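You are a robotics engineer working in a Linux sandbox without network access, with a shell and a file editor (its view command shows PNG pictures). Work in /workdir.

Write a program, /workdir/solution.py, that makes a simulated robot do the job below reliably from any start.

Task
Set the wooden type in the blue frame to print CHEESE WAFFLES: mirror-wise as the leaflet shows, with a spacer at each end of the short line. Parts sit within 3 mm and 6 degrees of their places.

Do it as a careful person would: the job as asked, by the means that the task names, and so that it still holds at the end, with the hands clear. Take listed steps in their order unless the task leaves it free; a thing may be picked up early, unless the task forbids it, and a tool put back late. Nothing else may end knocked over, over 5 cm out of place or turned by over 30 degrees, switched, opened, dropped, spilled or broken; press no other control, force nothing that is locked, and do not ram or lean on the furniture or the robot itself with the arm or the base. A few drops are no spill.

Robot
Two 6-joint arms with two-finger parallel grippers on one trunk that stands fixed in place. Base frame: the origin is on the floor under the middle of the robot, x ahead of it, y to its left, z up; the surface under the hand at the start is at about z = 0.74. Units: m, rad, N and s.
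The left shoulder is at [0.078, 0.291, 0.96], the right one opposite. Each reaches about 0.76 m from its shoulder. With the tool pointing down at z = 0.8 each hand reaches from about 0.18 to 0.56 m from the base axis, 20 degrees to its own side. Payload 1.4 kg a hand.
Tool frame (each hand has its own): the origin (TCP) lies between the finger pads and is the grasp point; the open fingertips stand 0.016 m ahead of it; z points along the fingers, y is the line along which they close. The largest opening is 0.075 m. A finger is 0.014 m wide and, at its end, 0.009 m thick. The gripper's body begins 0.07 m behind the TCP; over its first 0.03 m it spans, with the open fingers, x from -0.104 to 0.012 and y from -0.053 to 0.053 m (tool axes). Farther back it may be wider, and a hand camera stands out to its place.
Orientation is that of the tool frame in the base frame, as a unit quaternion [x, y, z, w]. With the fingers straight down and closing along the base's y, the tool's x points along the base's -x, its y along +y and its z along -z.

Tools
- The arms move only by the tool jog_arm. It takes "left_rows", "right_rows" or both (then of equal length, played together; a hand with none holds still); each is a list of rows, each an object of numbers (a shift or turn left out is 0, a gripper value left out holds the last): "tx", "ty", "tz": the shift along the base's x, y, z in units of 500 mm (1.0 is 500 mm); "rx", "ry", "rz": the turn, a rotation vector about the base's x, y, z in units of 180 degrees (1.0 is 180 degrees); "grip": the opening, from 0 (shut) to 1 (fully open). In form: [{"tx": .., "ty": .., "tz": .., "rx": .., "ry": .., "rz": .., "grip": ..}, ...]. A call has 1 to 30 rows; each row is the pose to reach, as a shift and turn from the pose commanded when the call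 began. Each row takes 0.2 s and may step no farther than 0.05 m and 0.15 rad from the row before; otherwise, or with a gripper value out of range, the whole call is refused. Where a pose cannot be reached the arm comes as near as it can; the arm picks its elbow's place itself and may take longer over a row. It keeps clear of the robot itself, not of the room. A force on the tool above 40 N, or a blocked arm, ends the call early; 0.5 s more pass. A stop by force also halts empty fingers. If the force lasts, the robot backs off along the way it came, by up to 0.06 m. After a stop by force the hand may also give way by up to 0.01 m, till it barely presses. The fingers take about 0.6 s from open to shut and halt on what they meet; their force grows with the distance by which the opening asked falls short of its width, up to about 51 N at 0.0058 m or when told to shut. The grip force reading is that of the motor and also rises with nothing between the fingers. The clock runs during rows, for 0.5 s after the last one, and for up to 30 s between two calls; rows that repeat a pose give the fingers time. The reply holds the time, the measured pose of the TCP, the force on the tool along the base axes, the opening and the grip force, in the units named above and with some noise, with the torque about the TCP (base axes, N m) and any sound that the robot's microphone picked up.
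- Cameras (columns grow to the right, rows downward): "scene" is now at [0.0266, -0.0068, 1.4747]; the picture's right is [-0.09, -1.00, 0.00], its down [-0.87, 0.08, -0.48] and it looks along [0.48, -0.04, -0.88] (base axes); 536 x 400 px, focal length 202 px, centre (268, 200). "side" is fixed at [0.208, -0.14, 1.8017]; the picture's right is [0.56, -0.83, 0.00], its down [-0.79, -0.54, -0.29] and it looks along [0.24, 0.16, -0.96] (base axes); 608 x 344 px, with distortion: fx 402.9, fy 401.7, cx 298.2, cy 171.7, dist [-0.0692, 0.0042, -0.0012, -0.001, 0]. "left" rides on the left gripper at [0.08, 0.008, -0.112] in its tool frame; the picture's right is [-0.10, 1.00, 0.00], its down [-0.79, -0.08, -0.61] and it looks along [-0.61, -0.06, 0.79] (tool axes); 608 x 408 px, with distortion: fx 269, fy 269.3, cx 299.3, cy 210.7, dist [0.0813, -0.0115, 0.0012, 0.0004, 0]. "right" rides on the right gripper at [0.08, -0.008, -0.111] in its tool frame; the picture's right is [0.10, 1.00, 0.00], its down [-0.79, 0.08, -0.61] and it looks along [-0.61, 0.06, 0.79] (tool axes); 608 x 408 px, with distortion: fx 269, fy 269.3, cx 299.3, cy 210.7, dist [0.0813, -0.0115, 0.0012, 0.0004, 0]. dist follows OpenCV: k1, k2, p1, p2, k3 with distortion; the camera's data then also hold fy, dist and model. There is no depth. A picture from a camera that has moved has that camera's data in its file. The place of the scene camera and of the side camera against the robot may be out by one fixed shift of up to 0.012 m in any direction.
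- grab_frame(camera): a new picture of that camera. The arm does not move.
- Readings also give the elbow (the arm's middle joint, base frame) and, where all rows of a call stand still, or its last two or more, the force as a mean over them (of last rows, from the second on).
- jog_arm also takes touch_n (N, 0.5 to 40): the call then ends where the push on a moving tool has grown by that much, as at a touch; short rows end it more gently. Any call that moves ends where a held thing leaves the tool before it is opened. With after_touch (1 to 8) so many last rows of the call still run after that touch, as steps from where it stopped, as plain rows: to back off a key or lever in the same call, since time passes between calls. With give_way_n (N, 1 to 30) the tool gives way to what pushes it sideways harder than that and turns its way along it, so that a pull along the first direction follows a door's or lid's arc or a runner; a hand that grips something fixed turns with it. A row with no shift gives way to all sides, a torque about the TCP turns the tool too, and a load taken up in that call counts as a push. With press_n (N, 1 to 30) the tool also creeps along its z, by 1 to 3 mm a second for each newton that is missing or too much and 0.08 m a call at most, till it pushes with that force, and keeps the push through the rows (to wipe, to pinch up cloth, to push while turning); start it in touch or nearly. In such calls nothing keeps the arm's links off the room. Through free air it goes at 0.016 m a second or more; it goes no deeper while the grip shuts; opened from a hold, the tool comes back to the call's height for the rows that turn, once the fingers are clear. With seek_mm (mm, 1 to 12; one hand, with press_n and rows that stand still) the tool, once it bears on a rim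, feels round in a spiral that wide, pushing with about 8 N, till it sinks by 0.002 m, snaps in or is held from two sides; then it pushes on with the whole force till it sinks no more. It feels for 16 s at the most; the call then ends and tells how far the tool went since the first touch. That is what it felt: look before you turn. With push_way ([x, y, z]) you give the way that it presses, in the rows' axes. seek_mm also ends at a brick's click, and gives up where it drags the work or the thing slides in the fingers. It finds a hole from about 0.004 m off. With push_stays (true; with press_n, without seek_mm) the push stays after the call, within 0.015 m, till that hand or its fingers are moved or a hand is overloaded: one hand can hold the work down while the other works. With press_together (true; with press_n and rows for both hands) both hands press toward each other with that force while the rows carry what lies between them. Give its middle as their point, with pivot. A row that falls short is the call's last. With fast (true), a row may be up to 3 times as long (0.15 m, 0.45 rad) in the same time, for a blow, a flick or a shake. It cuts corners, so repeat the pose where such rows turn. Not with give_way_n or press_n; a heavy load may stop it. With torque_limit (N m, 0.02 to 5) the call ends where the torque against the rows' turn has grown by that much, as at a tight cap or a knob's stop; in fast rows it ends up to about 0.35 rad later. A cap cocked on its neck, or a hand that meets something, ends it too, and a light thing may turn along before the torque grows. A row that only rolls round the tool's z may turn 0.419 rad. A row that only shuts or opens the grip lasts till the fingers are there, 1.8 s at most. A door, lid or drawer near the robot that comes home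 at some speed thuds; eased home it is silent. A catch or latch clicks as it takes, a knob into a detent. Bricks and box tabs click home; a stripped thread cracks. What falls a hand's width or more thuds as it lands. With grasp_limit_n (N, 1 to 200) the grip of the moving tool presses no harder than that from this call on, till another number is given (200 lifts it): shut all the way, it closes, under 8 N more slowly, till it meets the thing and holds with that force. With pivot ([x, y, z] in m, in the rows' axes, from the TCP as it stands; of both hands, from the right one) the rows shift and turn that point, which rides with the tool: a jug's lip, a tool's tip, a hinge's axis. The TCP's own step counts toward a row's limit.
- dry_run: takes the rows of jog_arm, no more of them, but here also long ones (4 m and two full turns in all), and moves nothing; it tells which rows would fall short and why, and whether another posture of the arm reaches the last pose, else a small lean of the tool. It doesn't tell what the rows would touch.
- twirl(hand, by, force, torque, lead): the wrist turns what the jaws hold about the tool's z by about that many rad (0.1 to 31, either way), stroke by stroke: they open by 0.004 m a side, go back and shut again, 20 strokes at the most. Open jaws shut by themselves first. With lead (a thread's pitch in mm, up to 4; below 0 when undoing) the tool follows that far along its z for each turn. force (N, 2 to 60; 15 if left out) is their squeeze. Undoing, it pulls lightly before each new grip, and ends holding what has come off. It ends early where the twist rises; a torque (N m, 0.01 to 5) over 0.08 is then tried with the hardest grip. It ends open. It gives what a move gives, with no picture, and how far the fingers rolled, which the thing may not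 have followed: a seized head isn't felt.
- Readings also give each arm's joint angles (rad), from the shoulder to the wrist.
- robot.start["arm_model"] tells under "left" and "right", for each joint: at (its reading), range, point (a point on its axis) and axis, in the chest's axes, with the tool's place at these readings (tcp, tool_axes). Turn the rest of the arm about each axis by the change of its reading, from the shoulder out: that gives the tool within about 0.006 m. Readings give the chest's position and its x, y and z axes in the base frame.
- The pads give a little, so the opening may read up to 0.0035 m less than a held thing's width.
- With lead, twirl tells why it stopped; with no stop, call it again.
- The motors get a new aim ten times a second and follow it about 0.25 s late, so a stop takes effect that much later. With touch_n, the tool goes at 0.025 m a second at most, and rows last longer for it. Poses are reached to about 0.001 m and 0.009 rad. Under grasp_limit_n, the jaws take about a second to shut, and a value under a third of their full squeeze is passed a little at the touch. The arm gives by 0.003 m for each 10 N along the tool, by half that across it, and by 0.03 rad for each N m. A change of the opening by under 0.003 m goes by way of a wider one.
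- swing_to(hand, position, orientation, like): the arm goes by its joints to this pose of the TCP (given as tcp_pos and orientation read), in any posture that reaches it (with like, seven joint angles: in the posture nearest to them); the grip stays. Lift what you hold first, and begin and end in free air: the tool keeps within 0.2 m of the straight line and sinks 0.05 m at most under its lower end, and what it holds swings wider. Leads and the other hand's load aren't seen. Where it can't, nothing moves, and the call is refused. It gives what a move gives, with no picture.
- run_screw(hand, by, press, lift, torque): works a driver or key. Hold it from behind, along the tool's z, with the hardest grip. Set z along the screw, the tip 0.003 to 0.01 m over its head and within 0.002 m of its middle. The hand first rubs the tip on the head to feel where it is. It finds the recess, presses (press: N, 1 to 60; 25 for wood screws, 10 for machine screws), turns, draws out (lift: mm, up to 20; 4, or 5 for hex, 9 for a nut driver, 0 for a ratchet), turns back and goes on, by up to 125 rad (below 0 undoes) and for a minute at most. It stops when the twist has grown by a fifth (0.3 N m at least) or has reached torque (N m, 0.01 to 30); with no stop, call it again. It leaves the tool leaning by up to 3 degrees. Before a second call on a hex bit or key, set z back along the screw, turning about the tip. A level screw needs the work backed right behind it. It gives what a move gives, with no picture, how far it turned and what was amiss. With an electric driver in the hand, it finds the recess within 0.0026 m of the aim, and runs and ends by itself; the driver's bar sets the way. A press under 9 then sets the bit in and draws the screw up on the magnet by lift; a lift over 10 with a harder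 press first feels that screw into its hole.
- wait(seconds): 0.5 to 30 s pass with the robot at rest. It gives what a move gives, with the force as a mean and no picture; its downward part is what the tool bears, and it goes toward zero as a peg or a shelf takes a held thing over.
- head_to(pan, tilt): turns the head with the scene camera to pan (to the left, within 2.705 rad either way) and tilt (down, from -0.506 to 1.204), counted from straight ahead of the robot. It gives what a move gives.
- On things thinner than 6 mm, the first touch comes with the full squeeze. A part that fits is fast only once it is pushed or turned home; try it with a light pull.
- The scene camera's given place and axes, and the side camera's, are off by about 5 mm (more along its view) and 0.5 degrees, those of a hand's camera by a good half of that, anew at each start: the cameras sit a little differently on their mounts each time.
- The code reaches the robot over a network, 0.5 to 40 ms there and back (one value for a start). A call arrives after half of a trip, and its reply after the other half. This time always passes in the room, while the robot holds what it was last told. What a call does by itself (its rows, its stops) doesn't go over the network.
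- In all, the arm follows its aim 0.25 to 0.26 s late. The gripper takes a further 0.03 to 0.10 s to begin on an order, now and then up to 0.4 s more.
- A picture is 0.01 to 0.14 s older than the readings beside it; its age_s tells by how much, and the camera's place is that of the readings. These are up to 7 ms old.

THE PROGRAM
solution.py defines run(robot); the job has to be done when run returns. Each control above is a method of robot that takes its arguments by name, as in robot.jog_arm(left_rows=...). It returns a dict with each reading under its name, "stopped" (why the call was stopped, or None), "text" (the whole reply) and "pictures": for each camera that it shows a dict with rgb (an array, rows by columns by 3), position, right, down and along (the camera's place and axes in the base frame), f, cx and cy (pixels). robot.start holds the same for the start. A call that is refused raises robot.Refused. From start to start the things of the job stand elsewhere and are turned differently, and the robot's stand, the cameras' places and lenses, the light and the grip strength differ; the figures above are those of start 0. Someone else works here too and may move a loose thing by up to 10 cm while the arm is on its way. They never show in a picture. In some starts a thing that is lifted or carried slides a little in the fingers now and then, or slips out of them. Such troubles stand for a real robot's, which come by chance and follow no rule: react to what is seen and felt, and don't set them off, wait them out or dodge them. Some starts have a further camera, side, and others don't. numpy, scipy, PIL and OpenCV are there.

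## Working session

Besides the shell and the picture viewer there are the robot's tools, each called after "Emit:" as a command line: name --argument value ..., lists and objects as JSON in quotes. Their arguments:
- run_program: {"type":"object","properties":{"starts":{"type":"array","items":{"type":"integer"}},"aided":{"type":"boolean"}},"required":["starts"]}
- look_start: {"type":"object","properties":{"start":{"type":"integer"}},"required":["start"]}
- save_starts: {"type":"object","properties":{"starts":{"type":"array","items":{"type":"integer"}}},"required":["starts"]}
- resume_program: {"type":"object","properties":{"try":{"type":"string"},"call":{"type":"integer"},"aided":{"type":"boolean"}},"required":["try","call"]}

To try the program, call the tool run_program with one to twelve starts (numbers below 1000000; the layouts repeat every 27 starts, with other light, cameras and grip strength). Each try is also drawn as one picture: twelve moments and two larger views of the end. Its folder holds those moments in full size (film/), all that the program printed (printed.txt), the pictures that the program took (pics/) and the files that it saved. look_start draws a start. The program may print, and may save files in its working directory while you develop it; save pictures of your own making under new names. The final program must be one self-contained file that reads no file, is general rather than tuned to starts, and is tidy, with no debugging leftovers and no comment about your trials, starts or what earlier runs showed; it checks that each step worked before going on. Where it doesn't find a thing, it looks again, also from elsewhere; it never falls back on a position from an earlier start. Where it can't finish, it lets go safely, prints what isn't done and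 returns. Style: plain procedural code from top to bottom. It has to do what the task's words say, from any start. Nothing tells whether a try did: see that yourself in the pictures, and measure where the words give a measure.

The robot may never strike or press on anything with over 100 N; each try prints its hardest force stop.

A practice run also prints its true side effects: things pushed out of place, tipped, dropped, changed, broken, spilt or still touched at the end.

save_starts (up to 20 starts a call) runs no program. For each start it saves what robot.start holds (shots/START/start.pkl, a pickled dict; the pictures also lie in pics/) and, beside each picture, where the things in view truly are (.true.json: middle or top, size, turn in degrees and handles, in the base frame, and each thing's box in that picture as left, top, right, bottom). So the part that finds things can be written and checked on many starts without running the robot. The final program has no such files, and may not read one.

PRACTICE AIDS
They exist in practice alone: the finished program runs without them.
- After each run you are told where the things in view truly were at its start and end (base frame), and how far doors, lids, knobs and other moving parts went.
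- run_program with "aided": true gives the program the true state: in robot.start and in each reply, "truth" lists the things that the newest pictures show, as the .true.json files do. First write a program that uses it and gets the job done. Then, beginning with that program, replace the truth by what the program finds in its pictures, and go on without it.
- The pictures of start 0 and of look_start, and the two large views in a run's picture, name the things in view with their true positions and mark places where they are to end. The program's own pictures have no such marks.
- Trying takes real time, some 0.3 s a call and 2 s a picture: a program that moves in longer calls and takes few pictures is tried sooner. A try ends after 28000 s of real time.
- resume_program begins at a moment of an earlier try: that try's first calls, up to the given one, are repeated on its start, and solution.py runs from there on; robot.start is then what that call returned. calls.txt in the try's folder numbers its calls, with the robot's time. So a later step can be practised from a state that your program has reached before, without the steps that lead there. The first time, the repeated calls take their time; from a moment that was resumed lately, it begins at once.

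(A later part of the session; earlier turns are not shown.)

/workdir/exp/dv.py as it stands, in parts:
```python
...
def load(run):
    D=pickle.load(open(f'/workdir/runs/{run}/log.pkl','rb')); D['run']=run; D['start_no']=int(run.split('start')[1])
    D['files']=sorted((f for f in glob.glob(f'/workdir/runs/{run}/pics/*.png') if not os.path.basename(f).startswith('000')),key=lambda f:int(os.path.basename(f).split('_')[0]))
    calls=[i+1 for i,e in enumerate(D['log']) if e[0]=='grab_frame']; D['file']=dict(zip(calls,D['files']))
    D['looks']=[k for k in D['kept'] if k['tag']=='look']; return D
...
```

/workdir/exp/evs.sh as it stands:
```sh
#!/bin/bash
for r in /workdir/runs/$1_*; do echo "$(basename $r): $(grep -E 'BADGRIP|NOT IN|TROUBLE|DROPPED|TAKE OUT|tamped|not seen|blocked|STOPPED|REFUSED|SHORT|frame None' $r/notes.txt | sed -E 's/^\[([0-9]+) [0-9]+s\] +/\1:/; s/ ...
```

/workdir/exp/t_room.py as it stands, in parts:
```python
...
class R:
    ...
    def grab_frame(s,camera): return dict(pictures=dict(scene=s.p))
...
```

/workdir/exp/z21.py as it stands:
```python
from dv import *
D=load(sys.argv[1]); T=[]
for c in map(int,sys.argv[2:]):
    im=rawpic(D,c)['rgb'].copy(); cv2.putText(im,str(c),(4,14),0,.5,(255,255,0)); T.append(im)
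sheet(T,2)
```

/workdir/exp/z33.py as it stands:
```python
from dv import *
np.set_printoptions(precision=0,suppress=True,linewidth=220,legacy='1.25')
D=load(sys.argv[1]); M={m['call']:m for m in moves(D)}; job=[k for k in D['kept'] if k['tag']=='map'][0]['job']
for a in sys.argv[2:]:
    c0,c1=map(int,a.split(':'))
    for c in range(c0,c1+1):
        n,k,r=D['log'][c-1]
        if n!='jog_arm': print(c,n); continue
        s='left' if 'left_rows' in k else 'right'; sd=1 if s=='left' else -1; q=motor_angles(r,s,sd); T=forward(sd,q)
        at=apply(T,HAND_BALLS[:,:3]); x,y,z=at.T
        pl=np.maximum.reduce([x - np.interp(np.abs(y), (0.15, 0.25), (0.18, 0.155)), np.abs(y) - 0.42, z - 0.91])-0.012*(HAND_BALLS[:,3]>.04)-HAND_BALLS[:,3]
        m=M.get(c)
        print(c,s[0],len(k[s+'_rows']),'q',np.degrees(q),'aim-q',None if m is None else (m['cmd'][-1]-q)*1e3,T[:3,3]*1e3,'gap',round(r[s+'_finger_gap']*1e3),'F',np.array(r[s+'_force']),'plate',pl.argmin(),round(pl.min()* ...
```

```bash
cd /workdir; cp -r src src_027; exp/evs.sh 027; f(){ awk -F'[][ ]' -v a=$2 -v b=$3 '$2>=a && $2<=b' runs/$1/notes.txt | cut -c1-150; echo; }; f 027_start421 66 215 | grep -v settle
```

```text
027_start359: 
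027_start380: 
027_start383: 455:SHORT row 10 ;456:SHORT row 3 ;529:TAKE OUT spacer (place 8 of CHEESE);560:frame None;576:TROUBLE;
027_start403: 436:NOT IN;443:NOT IN;452:NOT IN;458:TROUBLE;464:tamped A ;
027_start407: 340:NOT IN;
027_start410: 215:BADGRIP;223:not seen E ;450:SHORT row 5 ;454:blocked ;454:BADGRIP;
027_start421: 111:TROUBLE;128:NOT IN;135:NOT IN;142:NOT IN;148:TROUBLE;172:NOT IN;179:NOT IN;186:NOT IN;192:TROUBLE;411:NOT IN;418:NOT IN;425:NOT IN;431:TROUBLE;451:NOT IN;458:NOT IN;465:NOT IN;471:TROUBLE;491:NOT IN;498:NOT IN;505:NOT IN;511:TROUBLE;529:NOT IN;536:NOT IN;543:NOT IN;549:TROUBLE;567:NOT IN;574:NOT IN;581:NOT IN;587:TROUBLE;609:NOT IN;623:TROUBLE;632:TAKE OUT C (place 2 of CHEESE);651:tamped _ ;671:NOT IN;678:NOT IN
027_start448: 124:BADGRIP;132:not seen C ;310:NOT IN;319:NOT IN;328:NOT IN;334:TROUBLE;
027_start450: 172:blocked ;180:BADGRIP;237:not seen E ;318:NOT IN;324:NOT IN;331:NOT IN;337:TROUBLE;359:NOT IN;
027_start477: 248:blocked ;261:blocked ;273:blocked ;285:blocked ;286:BADGRIP;328:NOT IN;335:NOT IN;344:NOT IN;350:TROUBLE;
027_start504: 266:NOT IN;
027_start531: 279:NOT IN;293:TROUBLE;
[70 122s] map F0.94 E0.94 A0.96 S0.95 H0.93 P0.92 U0.92 C0.91 _0.97 L0.96 S0.95 E0.96 O0.95 F0.92 E0.93 _0.88 W0.93 E0.94
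[70 122s] PLAN _ left False 1.6608 [-11.   0.] 0.14 [0.502  0.1453]
[72 133s]   pinpoint 0.74 [  3.  -3.  -2. -40.]
[74 136s]   pinpoint 0.81 [-1.  1. -2. 40.]
[79 144s]   gripped 26.9 [ 1.4  0.2  1.7  4.  -5.2  3.8]
[83 152s]   put [  4.1  -3.4  -1.3 -16.8 -14.8   2.9] [0.2836 0.0012 0.74  ]
[86 157s] PLAN _ right True 0.9112 [17.  0.] 0.3 [0.2791 0.005 ]
[89 164s]   pinpoint 0.97 [ 1.  2. -2. -0.]
[91 166s]   pinpoint 0.93 [ 0. -0. -2. -0.]
[96 174s]   gripped 27.1 [ 0.9  1.4  1.8  8.9 -6.9  0.6]
[100 178s]   held 0.89 [-1.3  0.  -1.7 -2.4 -0.6 14.1]
[100 178s]   frame [-0.4 -0.4 -0.3 -0.4  0.4  2.9]
[101 182s]    edge -6.7 -2.9 4.7
[102 184s]    edge -5.2 -3.1 -5.6
[103 185s]    edge -5.8 -0.7 -5.4
[104 190s]    edge -4.4 0.8 -7.7
[105 191s]    edge -5.5 -0.1 -8.2
[106 194s]    edge 1.3 -1.0 -6.9
[107 196s]    edge -1.1 -0.2 -7.3
[111 201s]   in place _ 0.65 -0.5 -0.8
[111 201s] TROUBLE
[113 204s]   in place _ 0.9 -1.8 -0.3
[113 204s] PROOF [-0.3]
[113 204s] PLAN C right True 1.413 [0. 0.] 0.0315 [ 0.2916 -0.2246]
[115 210s]   pinpoint 0.94 [ -1.  -3.  -5. -43.]
[120 218s]   gripped 27.0 [ 0.3 -0.1 -0.2  1.3 -2.5 -1.1]
[124 225s]   held 0.9 [-0.7 -0.1 -0.1 -6.2 24.4 15.9]
[124 225s]   frame [-1.3 -1.5 -0.8 -0.2 -2.1 -3.2]
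[125 228s]    edge -6.5 -3.1 4.2
[126 230s]    edge -5.6 -3.2 -2.2
[127 232s]    edge -5.3 8.6 -2.7
[128 237s]    edge -6.5 2.0 19.9
[128 237s]   NOT IN
[131 240s]   held 0.9 [-0.6  0.1  0.1  5.3 23.8  3.3]
[131 240s]   frame [ 0.1  0.4 -0.8 -1.4 -3.2 -0.3]
[132 243s]    edge -6.4 -4.2 4.8
[133 245s]    edge -5.2 -3.9 -2.0
[134 247s]    edge -6.5 10.5 -2.2
[135 252s]    edge -8.5 2.2 19.3
[135 252s]   NOT IN
[138 254s]   held 0.86 [-0.3  0.2 -0.   7.2 10.  -6.7]
[138 254s]   frame [-0.5 -0.1 -0.7 -0.7 -1.   0.8]
[139 257s]    edge -6.3 -1.6 4.9
[140 260s]    edge -4.2 -2.4 -2.6
[141 261s]    edge -4.7 7.9 -2.7
[142 266s]    edge -5.9 1.3 20.5
[142 266s]   NOT IN
[145 273s]   put [-1.3 -1.3 -0.9 -4.7  5.2 -2. ] [0.3443 0.0919 0.745 ]
[148 277s] TROUBLE
[150 282s]   in place _ 0.9 -1.8 -0.3
[150 282s] PROOF [-0.3]
[150 282s] PLAN C left True 1.8559 [-24.   0.] 0.294 [0.3457 0.0933]
[153 291s]   pinpoint 0.95 [ 4. -2. -4.  0.]
[163 305s]   gripped 26.8 [ 1.   2.4 -0.9  1.5  1.2  7.8]
[167 312s]   held 0.93 [-2.9  0.8 -0.2 24.2 39.9  3.7]
[167 312s]   frame [-0.3  0.7  1.1  0.4 -1.4  4.7]
[168 315s]    edge -8.1 -3.5 8.3
[169 318s]    edge -7.0 -3.3 -1.7
[170 320s]    edge -5.6 2.5 -0.5
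[171 324s]    edge -5.7 7.4 1.3
[172 326s]    edge -9.1 -3.6 23.8
[172 326s]   NOT IN
[175 329s]   held 0.93 [-2.6  0.7 -0.3 20.4 39.7  7.8]
[175 329s]   frame [ 0.5 -0.3  0.9 -0.7 -0.8 -1.2]
[176 332s]    edge -7.4 -7.8 8.2
[177 335s]    edge -6.2 -5.7 -1.3
[178 337s]    edge -5.1 5.7 -1.3
[179 342s]    edge -8.1 -2.0 21.9
[179 342s]   NOT IN
[182 345s]   held 0.91 [-2.7  0.7 -0.3 19.2 39.6  3.2]
[182 345s]   frame [-1.3 -0.4  0.5 -0.6  0.3  2.3]
[183 349s]    edge -8.2 -3.8 7.8
[184 351s]    edge -7.2 -3.1 -0.9
[185 353s]    edge -6.9 5.1 -0.3
[186 358s]    edge -9.4 -4.2 24.5
[186 358s]   NOT IN
[189 365s]   put [ 3.8 -1.5  2.5 -0.4 -8.1 -2.6] [0.3439 0.0898 0.745 ]
[192 369s] TROUBLE
[195 375s]   in place _ 0.9 -1.6 0.1
[195 375s] PROOF [0.1]
[195 375s] PLAN W left False 3.8722 [0. 0.] 0.0 [0.5283 0.2071]
[198 384s]   pinpoint 0.94 [  1.  -1.  -6. -27.]
[203 391s]   gripped 26.9 [-0.7  1.4 -1.3  6.4  5.8  4.3]
[207 398s]   put [  2.1  -3.7   1.  -13.2  -6.8  -3.4] [0.2699 0.0008 0.74  ]
[210 403s] PLAN W right True 3.2561 [17.  0.] 0.3 [0.2676 0.0049]
[213 412s]   pinpoint 0.85 [ 1.  3. -2. -5.]
```

```bash
cd /workdir/exp; python3 z21.py 027_start421 100 111 113 150; python3 z33.py 027_start421 101:110 | cut -c1-130; cd ..;  f(){ awk -F'[][ ]' -v a=$2 -v b=$3 '$2>=a && $2<=b' runs/$1/notes.txt | grep -v settle | cut -c1-150; echo; }; f 027_start421 600 670 | grep -v 'in place [A-Z]'
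```

```text
101 r 12 q [ 27.  39. 105.  56. -14.  -6.] aim-q [  2. -22.   8. -13.  10.  -7.] [ 274. -153.  797.] gap 27 F [ 5.  3. -3.] plate 
102 r 9 q [ 27.  41. 105.  55. -14.  -6.] aim-q [  0.  32.  16. -50.  19. -16.] [ 273. -153.  787.] gap 27 F [ 0. -1.  7.] plate 1
103 r 5 q [ 26.  40. 105.  55. -14.  -7.] aim-q [-18. -19. -12.  -9.  47. -24.] [ 276. -156.  788.] gap 27 F [-3.  3. -2.] plate 1
104 r 18 q [ 34.  40. 105.  54.  -1.   6.] aim-q [  3.  25. -11.  -3.  49.   5.] [ 272. -151.  782.] gap 27 F [-4. -3.  2.] plate 
105 r 5 q [ 34.  40. 105.  53.  -1.   6.] aim-q [  8.  40.  17. -61.  -4.  11.] [ 272. -149.  782.] gap 27 F [ 2. -1. 10.] plate 1
106 r 12 q [ 34.  39. 107.  52.  -1.   6.] aim-q [  7. -14.  20.  51. -15.   7.] [ 265. -152.  783.] gap 27 F [ 6.  3. -3.] plate 
107 r 6 q [ 34.  39. 107.  52.  -1.   6.] aim-q [  0. -15.  -9. -28.  15. -13.] [ 268. -151.  782.] gap 27 F [-1. -1. -1.] plate 1
108 r 2 q [ 34.  39. 107.  52.  -1.   6.] aim-q [ 2. -4. -0. -6.  2. -0.] [ 268. -152.  783.] gap 27 F [-3. -2. -0.] plate 1 18 [ 
109 r 1 q [ 34.  39. 107.  52.  -1.   6.] aim-q [ 2. -4.  5. -6.  2. -0.] [ 270. -151.  783.] gap 41 F [-2. -2. -1.] plate 1 19 [ 
110 r 11 q [ 27.  37. 100.  64. -14.  -6.] aim-q [ -9.  13.   4.   1. -15. -13.] [ 281. -148.  830.] gap 41 F [-8. -2.  2.] plate 
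[601 1148s]   gripped 26.8 [ 1.   0.1  0.7 -1.  -0.6  5.4]
[605 1154s]   held 0.79 [-2.9  0.5 -0.9 20.3 86.6 27.3]
[605 1154s]   frame [ 1.8 -0.   0.2 -4.2  1.4  6.5]
[606 1157s]    edge -5.0 -6.0 9.5
[607 1160s]    edge -4.6 -3.4 0.5
[608 1162s]    edge -4.4 6.1 0.2
[609 1167s]    edge -6.3 -2.9 20.7
[609 1167s]   NOT IN
[612 1170s]   held 0.82 [-2.6  0.4 -1.  12.2 82.6 10.2]
[612 1170s]   frame [-1.2  0.2  0.4 -3.7  3.8  0.7]
[613 1173s]    edge -4.1 -4.0 5.0
[614 1175s]    edge -4.8 -3.2 -7.0
[615 1177s]    edge -4.7 0.9 -6.9
[616 1181s]    edge -5.1 2.5 -9.3
[617 1183s]    edge -5.6 -1.1 -8.7
[618 1186s]    edge -1.3 0.1 -8.5
[619 1187s]    edge -1.5 0.3 -8.8
[623 1192s] TROUBLE
[626 1198s]   in place _ 0.9 -0.8 -0.1
[626 1198s] PROOF [-0.3  nan  0.   0.   0.  -0.2  0.4  0.4 -0.2]
[628 1200s]   in place _ 0.9 -1.3 -0.2
[628 1200s] PROOF [-0.4  nan  0.   0.   0.  -0.2  0.4  0.2 -0.2]
[630 1202s]   in place _ 0.9 -1.1 -0.0
[630 1202s] PROOF [-0.2  nan  0.   0.   0.  -0.4  0.4  0.4 -0.2]
[632 1203s]   in place _ 0.82 -1.0 -2.9
[632 1203s] PROOF [-3.   nan  0.1 -0.1  0.1 -0.3  0.5  0.3 -0.3]
[632 1203s] TAKE OUT C (place 2 of CHEESE)
[642 1221s]   put [ 1.7  4.2 -0.4  0.4 -6.9  9. ] [ 0.3456 -0.1948  0.74  ]
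[647 1229s]   in place _ 0.9 -1.0 -1.0
[647 1229s] PROOF [-1.2  0.   0.   0.  -0.2  0.4  0.2 -0.2]
[651 1238s]   tamped _ [  6.7   5.1   7.1  23.  -23.3  -1.4]
[655 1246s]   in place _ 0.9 -0.5 0.2
[655 1246s] PROOF [-0.   0.2  0.   0.  -0.2  0.4  0.4 -0.2]
[655 1246s] PLAN C right True 9.8963 [17.  0.] 0.4706 [ 0.3437 -0.1991]
[657 1250s]   pinpoint 0.92 [ 6.  0. -6. 13.]
[663 1258s]   gripped 27.1 [-2.3 -0.3 -1.4 -1.5  7.6 -0.4]
[667 1263s]   held 0.87 [-0.3 -0.2 -0.2 -7.5 -2.1 12.8]
[667 1263s]   frame [-0.4 -0.4 -0.4  0.9 -2.5  5.7]
[668 1266s]    edge -4.3 -4.3 4.0
[669 1268s]    edge -3.9 -3.4 -3.9
[670 1270s]    edge -8.0 10.5 -2.9
```

View /workdir/view/a.png

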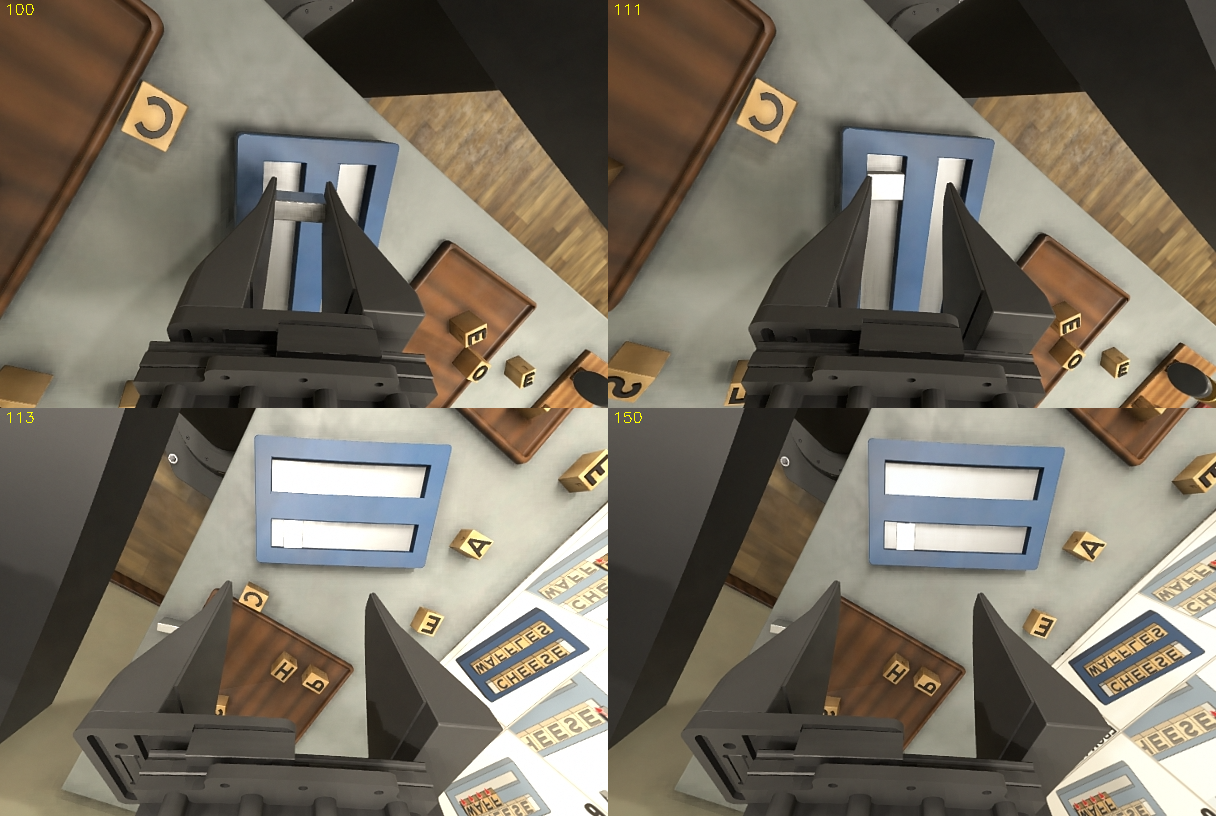

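```bash
cd /workdir/exp; cat > mkreplay.py <<'E'
from dv import *
run,c0,c1=sys.argv[1],int(sys.argv[2]),int(sys.argv[3]); D=load(run)
calls=[(n,k) for n,k,r in D['log'][c0:c1]]
cam=sys.argv[4]
open('x30.py','w').write(f'''
CALLS = {calls!r}
def run(robot):
    def show(tag):
        r = robot.grab_frame(camera={cam!r})
        print(tag, [(t["name"], np.round(t["centre"], 4).tolist(), t["yaw"], t["tilt"]) for t in r.get("truth", []) if "spacer" in t["name"]])
    show("start")
    for i, (n, k) in enumerate(CALLS):
        r = getattr(robot, n)(**k)
        if n != "grab_frame":
            print({c0} + 1 + i, r["{cam}_tcp_pos"], r["{cam}_finger_gap"]); show({c0} + 1 + i)
''')
E
python3 mkreplay.py 027_start421 100 110 right; cd ..; cat bx.sh; ./bx.sh x30; sed -n 99,112p runs/027_start421/calls.txt | cut -c1-120
```

```text
#!/bin/bash
# build an experiment: sources + exp/$1.py (overrides run) + recorder
cat src/[0-9]*.py exp/$1.py exp/devtail.py > solution.py; python3 -c "compile(open('solution.py').read(),'s','exec')"
99 178.3 s jog_arm
100 178.3 s grab_frame
101 181.5 s jog_arm
102 183.9 s jog_arm
103 185.4 s jog_arm
104 189.5 s jog_arm
105 191.0 s jog_arm
106 193.9 s jog_arm
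107 195.7 s jog_arm
108 197.4 s jog_arm
109 198.3 s jog_arm
110 201.0 s jog_arm
111 201.0 s grab_frame
112 204.4 s jog_arm
```

Emit:
resume_program --try "027_start421" --call 100 --aided true

```text
start 421: the program ran to its end; ended at 199 s after 21 calls; force stops 0; side effects: none; picture: runs/028_start421/film.png
truly, at the start (base frame, m): type frame middle [0.322, -0.088, 0.751], turned 30.0 degrees; letter c block middle [0.288, -0.224, 0.752], turned 93.0 degrees; letter h block middle [0.367, -0.284, 0.757], turned -7.0 degrees; letter e block middle [0.311, 0.139, 0.757], turned -130.0 degrees; letter e block middle [0.223, -0.405, 0.752], turned -44.0 degrees; letter s block middle [0.492, -0.214, 0.752], turned 172.0 degrees; letter e block middle [0.331, 0.303, 0.752], turned -45.0 degrees; letter w block middle [0.533, 0.204, 0.752], turned -115.0 degrees; letter a block middle [0.464, -0.042, 0.752], turned 95.0 degrees; letter f block middle [0.413, -0.474, 0.752], turned 154.0 degrees; letter f block middle [0.509, 0.067, 0.752], turned 176.0 degrees; letter l block middle [0.298, -0.496, 0.752], turned -98.0 degrees; letter e block middle [0.487, -0.137, 0.752], turned 14.0 degrees; letter s block middle [0.321, -0.384, 0.757], turned 112.0 degrees; metal spacer middle [0.224, -0.309, 0.75], turned -73.0 degrees; metal spacer middle [0.508, 0.138, 0.75], turned 125.0 degrees
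truly, at the end (base frame, m): type frame middle [0.322, -0.088, 0.751], turned 30.0 degrees; letter c block middle [0.288, -0.224, 0.752], turned 93.0 degrees; letter h block middle [0.367, -0.284, 0.757], turned -7.0 degrees; letter e block middle [0.311, 0.139, 0.757], turned -130.0 degrees; letter e block middle [0.223, -0.405, 0.752], turned -44.0 degrees; letter s block middle [0.492, -0.214, 0.752], turned 172.0 degrees; letter e block middle [0.331, 0.303, 0.752], turned -45.0 degrees; letter w block middle [0.533, 0.204, 0.752], turned -115.0 degrees; letter a block middle [0.464, -0.042, 0.752], turned 95.0 degrees; letter f block middle [0.413, -0.474, 0.752], turned 154.0 degrees; letter f block middle [0.509, 0.067, 0.752], turned 176.0 degrees; letter l block middle [0.298, -0.496, 0.752], turned -98.0 degrees; letter e block middle [0.487, -0.137, 0.752], turned 14.0 degrees; letter s block middle [0.321, -0.384, 0.757], turned 112.0 degrees; metal spacer middle [0.224, -0.309, 0.75], turned -73.0 degrees; metal spacer middle [0.273, -0.147, 0.762], turned 31.0 degrees
start [('metal spacer', [0.224, -0.309, 0.75], -73.0, 0), ('metal spacer', [0.284, -0.142, 0.798], 30.0, 16)]
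101 [0.2731, -0.1537, 0.7961] 0.0267
101 [('metal spacer', [0.224, -0.309, 0.75], -73.0, 0), ('metal spacer', [0.279, -0.147, 0.782], 31.0, 16)]
102 [0.2722, -0.1538, 0.7873] 0.0267
102 [('metal spacer', [0.224, -0.309, 0.75], -73.0, 0), ('metal spacer', [0.277, -0.146, 0.773], 31.0, 16)]
103 [0.277, -0.156, 0.7893] 0.0267
103 [('metal spacer', [0.224, -0.309, 0.75], -73.0, 0), ('metal spacer', [0.28, -0.147, 0.774], 31.0, 16)]
104 [0.272, -0.1495, 0.7811] 0.0267
104 [('metal spacer', [0.224, -0.309, 0.75], -73.0, 0), ('metal spacer', [0.279, -0.145, 0.768], 31.0, 1)]
105 [0.2714, -0.1477, 0.7809] 0.0267
105 [('metal spacer', [0.224, -0.309, 0.75], -73.0, 0), ('metal spacer', [0.279, -0.145, 0.768], 31.0, 1)]
106 [0.2648, -0.1525, 0.7843] 0.0267
106 [('metal spacer', [0.224, -0.309, 0.75], -73.0, 0), ('metal spacer', [0.273, -0.147, 0.768], 30.0, 1)]
107 [0.267, -0.1524, 0.7813] 0.0267
107 [('metal spacer', [0.224, -0.309, 0.75], -73.0, 0), ('metal spacer', [0.273, -0.148, 0.768], 31.0, 1)]
108 [0.2666, -0.1524, 0.7813] 0.0267
108 [('metal spacer', [0.224, -0.309, 0.75], -73.0, 0), ('metal spacer', [0.273, -0.148, 0.768], 31.0, 1)]
109 [0.2682, -0.1515, 0.7827] 0.0407
109 [('metal spacer', [0.224, -0.309, 0.75], -73.0, 0), ('metal spacer', [0.273, -0.147, 0.762], 31.0, 0)]
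110 [0.2818, -0.1485, 0.8287] 0.0407
110 [('metal spacer', [0.224, -0.309, 0.75], -73.0, 0), ('metal spacer', [0.273, -0.147, 0.762], 31.0, 0)]
```

```bash
cd /workdir; cat src/60_parts.py
```

```text
# ---------------------------------------------------------------- the type

def arc(x, y, wide, tall, first, last, pieces):
    return [(x + wide * np.cos(a), y + tall * np.sin(a)) for a in np.radians(np.linspace(first, last, pieces + 1))]


# The middle lines of the letters' strokes (mm), as they print. O, P and U are spare type.
GLYPHS = {
    "A": [[(-7.1, -9.2), (-0.8, 9.2)], [(0.8, 9.2), (7.1, -9.2)], [(-4, -4.6), (4, -4.6)]],
    "C": [arc(0.7, 0, 6.7, 9.4, 45, 315, 12)],
    "E": [[(5.5, 9.4), (-5.5, 9.4), (-5.5, -9.4), (5.5, -9.4)], [(-5.5, 0), (3.1, 0)]],
    "F": [[(5.5, 9.4), (-5.5, 9.4), (-5.5, -9.4)], [(-5.5, 0), (3.1, 0)]],
    "H": [[(-5.8, 9.4), (-5.8, -9.4)], [(5.8, 9.4), (5.8, -9.4)], [(-5.8, 0), (5.8, 0)]],
    "L": [[(-5.5, 9.4), (-5.5, -9.4), (5.5, -9.4)]],
    "O": [arc(0, 0, 6.7, 9.4, 0, 360, 16)],
    "P": [[(-5.5, -9.4), (-5.5, 9.4)] + arc(0.6, 4.2, 5.2, 5.2, 90, -90, 7) + [(-5.5, -1)]],
    "S": [arc(0, 4.8, 5.3, 4.6, 35, 255, 7) + arc(0, -4.8, 5.3, 4.6, 75, -145, 7)],
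    "U": [[(-6, 9.4)] + arc(0, -3, 6, 6.4, 180, 360, 7) + [(6, 9.4)]],
    "W": [[(-7.8, 9.2), (-4.3, -9.2)], [(-3.9, -9.2), (0, 7), (3.9, -9.2)], [(4.3, -9.2), (7.8, 9.2)]],
}
EITHER_WAY = "HS_"
FACES = [(1, 3, 7, 5), (0, 2, 6, 4), (2, 3, 7, 6), (0, 1, 5, 4), (4, 5, 7, 6), (0, 1, 3, 2)]
NORMALS = np.array([(1, 0, 0), (-1, 0, 0), (0, 1, 0), (0, -1, 0), (0, 0, 1), (0, 0, -1)])
FINE = 4


def make_shape(size, lines):
    """A part's corners, and its mirrored letter as a set of prisms."""
    corners = np.array([(x, y, z) for z in (0, 1) for y in (-0.5, 0.5) for x in (-0.5, 0.5)]) * size
    prisms, stretch = [], 1.17
    for line in lines:
        points = np.array(line) * (-1e-3, 1e-3 / stretch)
            along = (b - a) / np.linalg.norm(b - a) * 0.00165
            across, cap = along[::-1] * (-1, 1), along * (1 if np.linalg.norm(b - a) > 0.005 else 0.3)
            quad = np.array([a - cap + across, b + cap + across, b + cap - across, a - cap - across]) * (1, stretch)
            prisms.append([(x, y, z) for z in (size[2], size[2] + RELIEF) for x, y in quad])
    return dict(size=size, height=size[2] + RELIEF * len(lines[:1]), corners=corners,
                letter=np.array(prisms).reshape(-1, 8, 3))


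SHAPES = {"_": make_shape(SPACER, []), **{kind: make_shape(BLOCK, lines) for kind, lines in GLYPHS.items()}}


def blot(polygons, yaw):
    """Polygons, turned by yaw, drawn on a 37 x 37 grid of millimetres."""
    image = np.zeros((37 * FINE, 37 * FINE), np.float32)
    for polygon in polygons:
        at = (apply(turn(2, yaw), polygon)[:, :2] * 1000 + 18.5) * FINE - 0.5
        cv2.fillConvexPoly(image, np.round(at * 16).astype(np.int32), 1, shift=4)
    return cv2.resize(image, (37, 37), interpolation=cv2.INTER_AREA)


YAWS = np.radians(np.arange(0, 360, 6))


def box_masks(x, y, wide, tall):
    """A rectangle (mm) at every yaw, as weights that take the mean over it."""
    corners = (rectangle((wide / 2, tall / 2), y, 1)[:4] + (x, 0, 0)) / 1000
    masks = np.array([blot([corners], yaw).ravel() for yaw in YAWS])
    return masks / masks.sum(1, keepdims=True)


FACE = box_masks(0, 0, 19.5, 25)
INK = np.array([[blur(blot(SHAPES[kind]["letter"][:, 4:], yaw), 0.7).ravel() for yaw in YAWS] for kind in GLYPHS])
INK_MEAN = (INK * FACE).sum(-1, keepdims=True)
INK_FILTERS = (INK_MEAN - INK) * FACE / np.sqrt(((INK - INK_MEAN)**2 * FACE).sum(-1, keepdims=True))
SPACER_FACE = plane(np.linspace(-0.003, 0.003, 3), np.linspace(-0.011, 0.011, 8), SPACER[2]).reshape(-1, 3)
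SPACER_TOP = box_masks(0, 0, 7.5, 24)[:30]
SPACER_STEPS = np.array(
    [box_masks(3.3 * s, 0, 2, 22) - box_masks(7.7 * s, 0, 2, 22) for s in (1, -1)]
    + [box_masks(0, 11.6 * s, 7, 2) - box_masks(0, 16.4 * s, 7, 2) for s in (1, -1)]
    + [box_masks(7.7 * s, 0, 2, 22) - box_masks(12 * s, 0, 2, 22) for s in (1, -1)])[:, :30]


def woody(rgb):
    return (warmth(rgb) > 0.04) & (rgb[..., 1] > 0.68 * rgb[..., 0]) & (rgb[..., 0] > 55)


def patches_at(image, likely):
    """The 37 x 37 patches around every other likely pixel, in batches."""
    chequer = np.indices(likely.shape).sum(0) % 2 == 0
    rows, columns = np.nonzero((likely & chequer)[18:-18, 18:-18])
    windows = np.lib.stride_tricks.sliding_window_view(np.ascontiguousarray(image), (37, 37))
    for first in range(0, len(rows), 2000):
        r, c = rows[first:first + 2000], columns[first:first + 2000]
        yield r + 18, c + 18, windows[r, c].reshape(len(r), -1)


def letter_hits(view, usable, least=0.81):
    """Dark letters on wood, in a view from above with a pixel to the millimetre."""
    hits, likely = [], usable & (cv2.blur(np.float32(woody(view)), (19, 19)) > 0.2)
    for rows, columns, patches in patches_at(view[..., 0], likely):
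        deviation = np.sqrt(np.maximum(patches**2 @ FACE.T - (patches @ FACE.T)**2, 0) + 60)
        scores = (patches @ INK_FILTERS.reshape(-1, 37 * 37).T).reshape(len(rows), -1, len(YAWS)) / deviation[:, None]
        for i in np.flatnonzero(scores.max((1, 2)) > least):
            kind, yaw = np.unravel_index(scores[i].argmax(), scores[i].shape)
            colours = view[rows[i] - 18:rows[i] + 19, columns[i] - 18:columns[i] + 19].reshape(-1, 3)
            ink = np.average(colours, 0, FACE[yaw] * (INK[kind, yaw] > 0.7))
            wood = np.average(colours, 0, FACE[yaw] * (INK[kind, yaw] < 0.1))
            # A tray's corner looks much like an L, but its wood is less yellow.
            yellow = warmth(wood[[1, 1, 2]]) > np.interp(scores[i].max(), (0.86, 0.9), (0.075, 0.02))
            if woody(wood) and yellow and ink[0] < 0.75 * wood[0]:
                hits.append((scores[i].max(), list(GLYPHS)[kind], columns[i], rows[i], YAWS[yaw]))
    return hits


def spacer_hits(view, usable):
    """A spacer's top is an even, grey or white rectangle, brighter than what borders it on all four sides."""
    bright, hits = np.log(view[..., 0] + 0.3 * view[..., 2] + 20), []
    ridge = cv2.morphologyEx(blur(bright, 1.5), cv2.MORPH_TOPHAT, np.ones((19, 19), np.uint8))
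    plain = (np.abs(warmth(blur(view, 2))) < 0.11) & (view[..., 0] > 95)
    for rows, columns, patches in patches_at(bright, usable & plain & (cv2.erode(ridge, np.ones((5, 5))) > 0.04)):
        steps = (patches @ SPACER_STEPS.reshape(-1, 37 * 37).T).reshape(len(rows), 6, -1)
        steps = np.minimum(steps[:, :4].min(1), 1.5 * (steps[:, :2] - steps[:, 4:]).min(1))
        uneven = np.sqrt(np.maximum(patches**2 @ SPACER_TOP.T - (patches @ SPACER_TOP.T)**2, 0))
        scores = steps / (np.abs(steps) + uneven + 0.015)
        hits += [(scores[i].max(), "_", columns[i], rows[i], YAWS[scores[i].argmax()])
                 for i in np.flatnonzero(scores.max(1) > 0.62)]
    return hits


def read_parts(job, pic, centre, half):
    """The loose, upright parts that a picture shows around a centre."""
    xs, ys = (np.arange(c - h, c + h, 0.001) for c, h in zip(centre, half))
    points = plane(xs, ys, RIM + 0.002)
    where, eye = project(pic, points), pic["pose"][:3, 3]
    view = sample(pic["rgb"], where)
    usable = (cv2.blur(sample(pic["free"], where), (25, 25)) > 0.96) & on_table(job, points)
    usable &= np.hypot(*np.meshgrid(xs - eye[0], ys - eye[1])) < max(1.25 * (eye[2] - RIM), 0.17)
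    usable &= outside(job["frame"], FRAME_HALF, points) > 0.003
    against_table = on_table(job, eye + (points - eye) * (eye[2] - TABLE) / (eye[2] - RIM))
    hits, parts = sorted(spacer_hits(view, usable & against_table)) + sorted(letter_hits(view, usable)), []
    for score, kind, column, row, yaw in hits[::-1]:
        top = points[row, column]
        if all(np.linalg.norm(top - part["top"]) > 0.021 for part in parts):
            doubt = np.interp(score, (0.66, 0.7, 0.85), (15, 0.6, 0))
            parts.append(dict(kind=kind, score=score, doubt=doubt, top=top, yaw=yaw))
    for part in parts:
        floor = floor_under(job, part["top"])
        ray = part.pop("top") - eye
        top = eye + ray * (floor + SHAPES[part["kind"]]["height"] - eye[2]) / ray[2]
        part["pose"] = level(top[0], top[1], floor, part.pop("yaw"))
    return parts


def floor_under(job, point):
    return TRAY if any(outside(*tray, point) < -0.002 for tray in job["trays"]) else TABLE


def draw(pic, shape, pose, box):
    """Numbers the part's faces, its letter's flanks and its letter's top, FINE times finer than the picture."""
    left, top, width, height = box
    labels = np.zeros((height * FINE, width * FINE), np.uint8)
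    corners, prisms = (np.round(((pixels(pic, apply(pose, shape[key])) - (left, top) + 0.5) * FINE - 0.5) * 16)
                       .astype(np.int32) for key in ("corners", "letter"))
    eye = inv(pose)[:3, 3]
    for index, face in enumerate(FACES):
        if (eye - shape["corners"][face[0]]) @ NORMALS[index] > 0:
            cv2.fillConvexPoly(labels, corners[list(face)], index + 1, shift=4)
    if eye[2] > shape["size"][2]:
        for prism in prisms:
            cv2.fillConvexPoly(labels, cv2.convexHull(prism), 7, shift=4)
        for prism in prisms:
            cv2.fillConvexPoly(labels, prism[4:], 8, shift=4)
    return labels


def shrink(image, sigma):
    return blur(cv2.resize(image, None, fx=1 / FINE, fy=1 / FINE, interpolation=cv2.INTER_AREA), sigma)


def compare(pic, shape, pose, soft):
    """Colours a drawing of the part from the picture, and tells what the drawing leaves unexplained."""
    at, pad = pixels(pic, apply(pose, shape["corners"])), int(8 + 3 * soft)
    low = np.maximum(np.floor(at.min(0)).astype(int) - pad, 0)
    high = np.minimum(np.ceil(at.max(0)).astype(int) + pad, pic["free"].shape[::-1])
    if (high - low).min() < 2 * pad or (high - low).max() > 260:
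        return None
    box, cut = (*low, *(high - low)), np.s_[low[1]:high[1], low[0]:high[0]]
    image, sigma = blur(pic["rgb"][cut], max(soft, 0.1)), np.hypot(soft, 0.6)
    labels = draw(pic, shape, pose, box)
    shown = 1 + np.flatnonzero(np.bincount(labels.ravel())[1:] > 20)
    if not len(shown):
        return None
    cover = np.stack([shrink(np.float32(labels == label), sigma) for label in shown], -1)
    inside = cover.sum(-1)
    if (inside * pic["free"][cut]).sum() < 0.4 * inside.sum():
        return None
    around = np.float32(blur(inside, 1 + soft / 2) < 0.03) + np.float32(1e-6)
    ground = blur(image * around[..., None], 2.5 + soft) / blur(around, 2.5 + soft)[..., None]
    weight = ((blur(inside, 1) > 0.03) * pic["free"][cut]).ravel()
    flat = cover.reshape(inside.size, -1)
    slopes = [(flat * (ramp[:, None] - ramp @ flat / flat.sum(0)))[:, shown < 7]
              for ramp in np.indices(inside.shape).reshape(2, -1) / 30]
    basis, target = np.hstack([flat] + slopes), (image - ground * (1 - inside)[..., None]).reshape(-1, 3)
    damping = np.diag(np.r_[np.full(len(shown), 0.01), np.full(basis.shape[1] - len(shown), 0.5)])
    colours = np.linalg.solve((basis.T * weight) @ basis + damping, (basis.T * weight) @ target)
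    palette = np.zeros((256, 1, 4), np.float32)
    palette[shown, 0] = np.c_[colours[:len(shown)], np.ones(len(shown))]

    def paint(other):
        painted = shrink(cv2.LUT(cv2.merge([draw(pic, shape, other, box)] * 4), palette), sigma)
        return (painted[..., :3] + ground * (1 - painted[..., 3:])).reshape(-1, 3)

    return dict(miss=target - basis @ colours, weight=weight, paint=paint, palette=palette[:9, 0, :3],
                bare=(image - ground).reshape(-1, 3))


def fit_part(pic, kind, guess, spread, softs=(2, 1.2, 0.6, 0, 0)):
    """Moves a part from a guessed pose till its drawing matches the picture. The spread says how far
    it may be off, along and about its own axes."""
    shape, x, spread = SHAPES[kind], np.zeros(6), np.array(spread)
    top = shift(0, 0, shape["size"][2])
    start = inv(pic["pose"]) @ guess @ top
    nudges = np.diag(np.repeat((0.002, 0.1), 3) * start[2, 3])
    for soft in softs:
        match = compare(pic, shape, start @ twist(x) @ inv(top), soft)
        if match is None:
            return None
        slopes = np.stack([(match["paint"](start @ twist(x + nudge) @ inv(top))
                            - match["paint"](start @ twist(x - nudge) @ inv(top))) / (2 * nudge.sum())
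                           for nudge in nudges], -1)
        error, weight = (match["miss"]**2).sum(1), match["weight"]
        noise = 6 * max(np.median(error[weight > 0]), 12)
        weighted = (slopes * (weight / (noise + error) / (1 + soft**2))[:, None, None]).reshape(-1, 6)
        information = weighted.T @ slopes.reshape(-1, 6) + np.diag(spread**-2.0)
        x = x + np.linalg.solve(information, weighted.T @ match["miss"].ravel() - x / spread**2)
    explained = 1 - error @ weight / ((match["bare"]**2).sum(1) @ weight + 1)
    return dict(pose=pic["pose"] @ start @ twist(x) @ inv(top), explained=explained, palette=match["palette"])


def metal_share(pic, points):
    """The share of each set of points, along the last axis but one, that shows as bare metal."""
    colours = sample(pic["rgb"], project(pic, points))
    return ((np.abs(warmth(colours) - 0.03) < 0.13) & (colours[..., 1] > 45)).mean(-1)


def match_spacer(pic, expected):
    """The pose near an expected one at which a spacer's metal top and visible edges show best, and how well."""
    corners, eye = SHAPES["_"]["corners"], (inv(expected) @ pic["pose"])[:3, 3]
    towards = [(eye - corners[face[0]]) @ normal / np.linalg.norm(eye) for face, normal in zip(FACES, NORMALS)]
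    pairs = sorted({tuple(sorted(pair)) for face, share in zip(FACES, towards) if share > 0.25
                    for pair in zip(face, face[1:] + face[:1])})
    points = np.array([np.linspace(corners[a], corners[b], 10)[1:-1] for a, b in pairs])
    on_top = np.array([a >= 4 for a, _ in pairs])
    bright = blur(np.log(pic["rgb"].mean(2) + 20), 0.7)
    slopes = np.dstack(np.gradient(bright)[::-1]) * pic["free"][..., None]
    span, best = np.arange(-0.012, 0.0121, 0.0005), (0, expected)
    shifts = plane(span, span, 0).reshape(-1, 1, 3)
    for yaw in np.arange(-0.32, 0.321, 0.04):
        at = project(pic, apply(expected, shifts[:, None] + apply(turn(2, yaw), points)))
        along = at[len(at) // 2, :, -1] - at[len(at) // 2, :, 0]
        length = np.linalg.norm(along, axis=1)
        across, weights = along[:, ::-1] * (1, -1) / length[:, None], length**0.5 * (0.5 + 0.5 * on_top)
        steps = np.abs((sample(slopes, at.reshape(len(at), -1, 2)).reshape(at.shape).mean(2) * across).sum(-1))
        scores = np.exp(np.log(steps / (steps + 0.02) + 0.05) @ weights / weights.sum())
        scores *= metal_share(pic, apply(expected, shifts + apply(turn(2, yaw), SPACER_FACE)))**2
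        if scores.max() > best[0]:
            best = scores.max(), expected @ level(*shifts[scores.argmax(), 0], yaw)
    return best


def pinpoint(pic, kind, expected):
    """Measures a part that should stand within a centimetre of a pose; None if it does not show there."""
    if kind == "_":
        score, pose = match_spacer(pic, shift(0, 0, -0.002) @ expected)
        note("  pinpoint", round(score, 2), (step(pose, expected)[[0, 1, 2, 5]] * 1e3).round())
        return pose if score > 0.62 else None
    span, hits = np.arange(-32, 33) / 1000, []
    for z in (-0.006, 0, 0.005):
        view = sample(pic["rgb"], project(pic, apply(expected, plane(span, span, SHAPES[kind]["height"] + z))))
        hits += [hit + (z,) for hit in letter_hits(view, np.ones(view.shape[:2], bool), 0.72)]
    if not hits or max(hits)[1] != kind:
        return None
    _, _, column, row, yaw, z = max(hits)
    yaw = max(yaw + np.array(ways_round(kind)), key=np.cos)
    guess = expected @ level(span[column], span[row], z, yaw)
    fit = fit_part(pic, kind, guess, (0.004, 0.004, 0.003, 0.005, 0.005, 0.1))
    note("  pinpoint", fit and round(fit["explained"], 2), fit and (step(fit["pose"], expected)[[0, 1, 2, 5]] * 1e3).round())
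    if fit is None or fit["explained"] < 0.6:
        return None
    bevel = 0.007 * (pic["pose"] - fit["pose"])[:3, 3]
    return level(*fit["pose"][:3, 3] + bevel, heading(fit["pose"]))


def hide(pic, kind, pose):
    """A copy of the picture with a part masked out."""
    cover = np.zeros(pic["free"].shape, np.uint8)
    corners = project(pic, apply(pose, SHAPES[kind]["corners"] * (1, 1, 1.07)))
    cv2.fillConvexPoly(cover, cv2.convexHull(corners.astype(np.int32)), 1)
    return dict(pic, free=pic["free"] * (1 - cv2.dilate(cover, np.ones((5, 5), np.uint8))))
```

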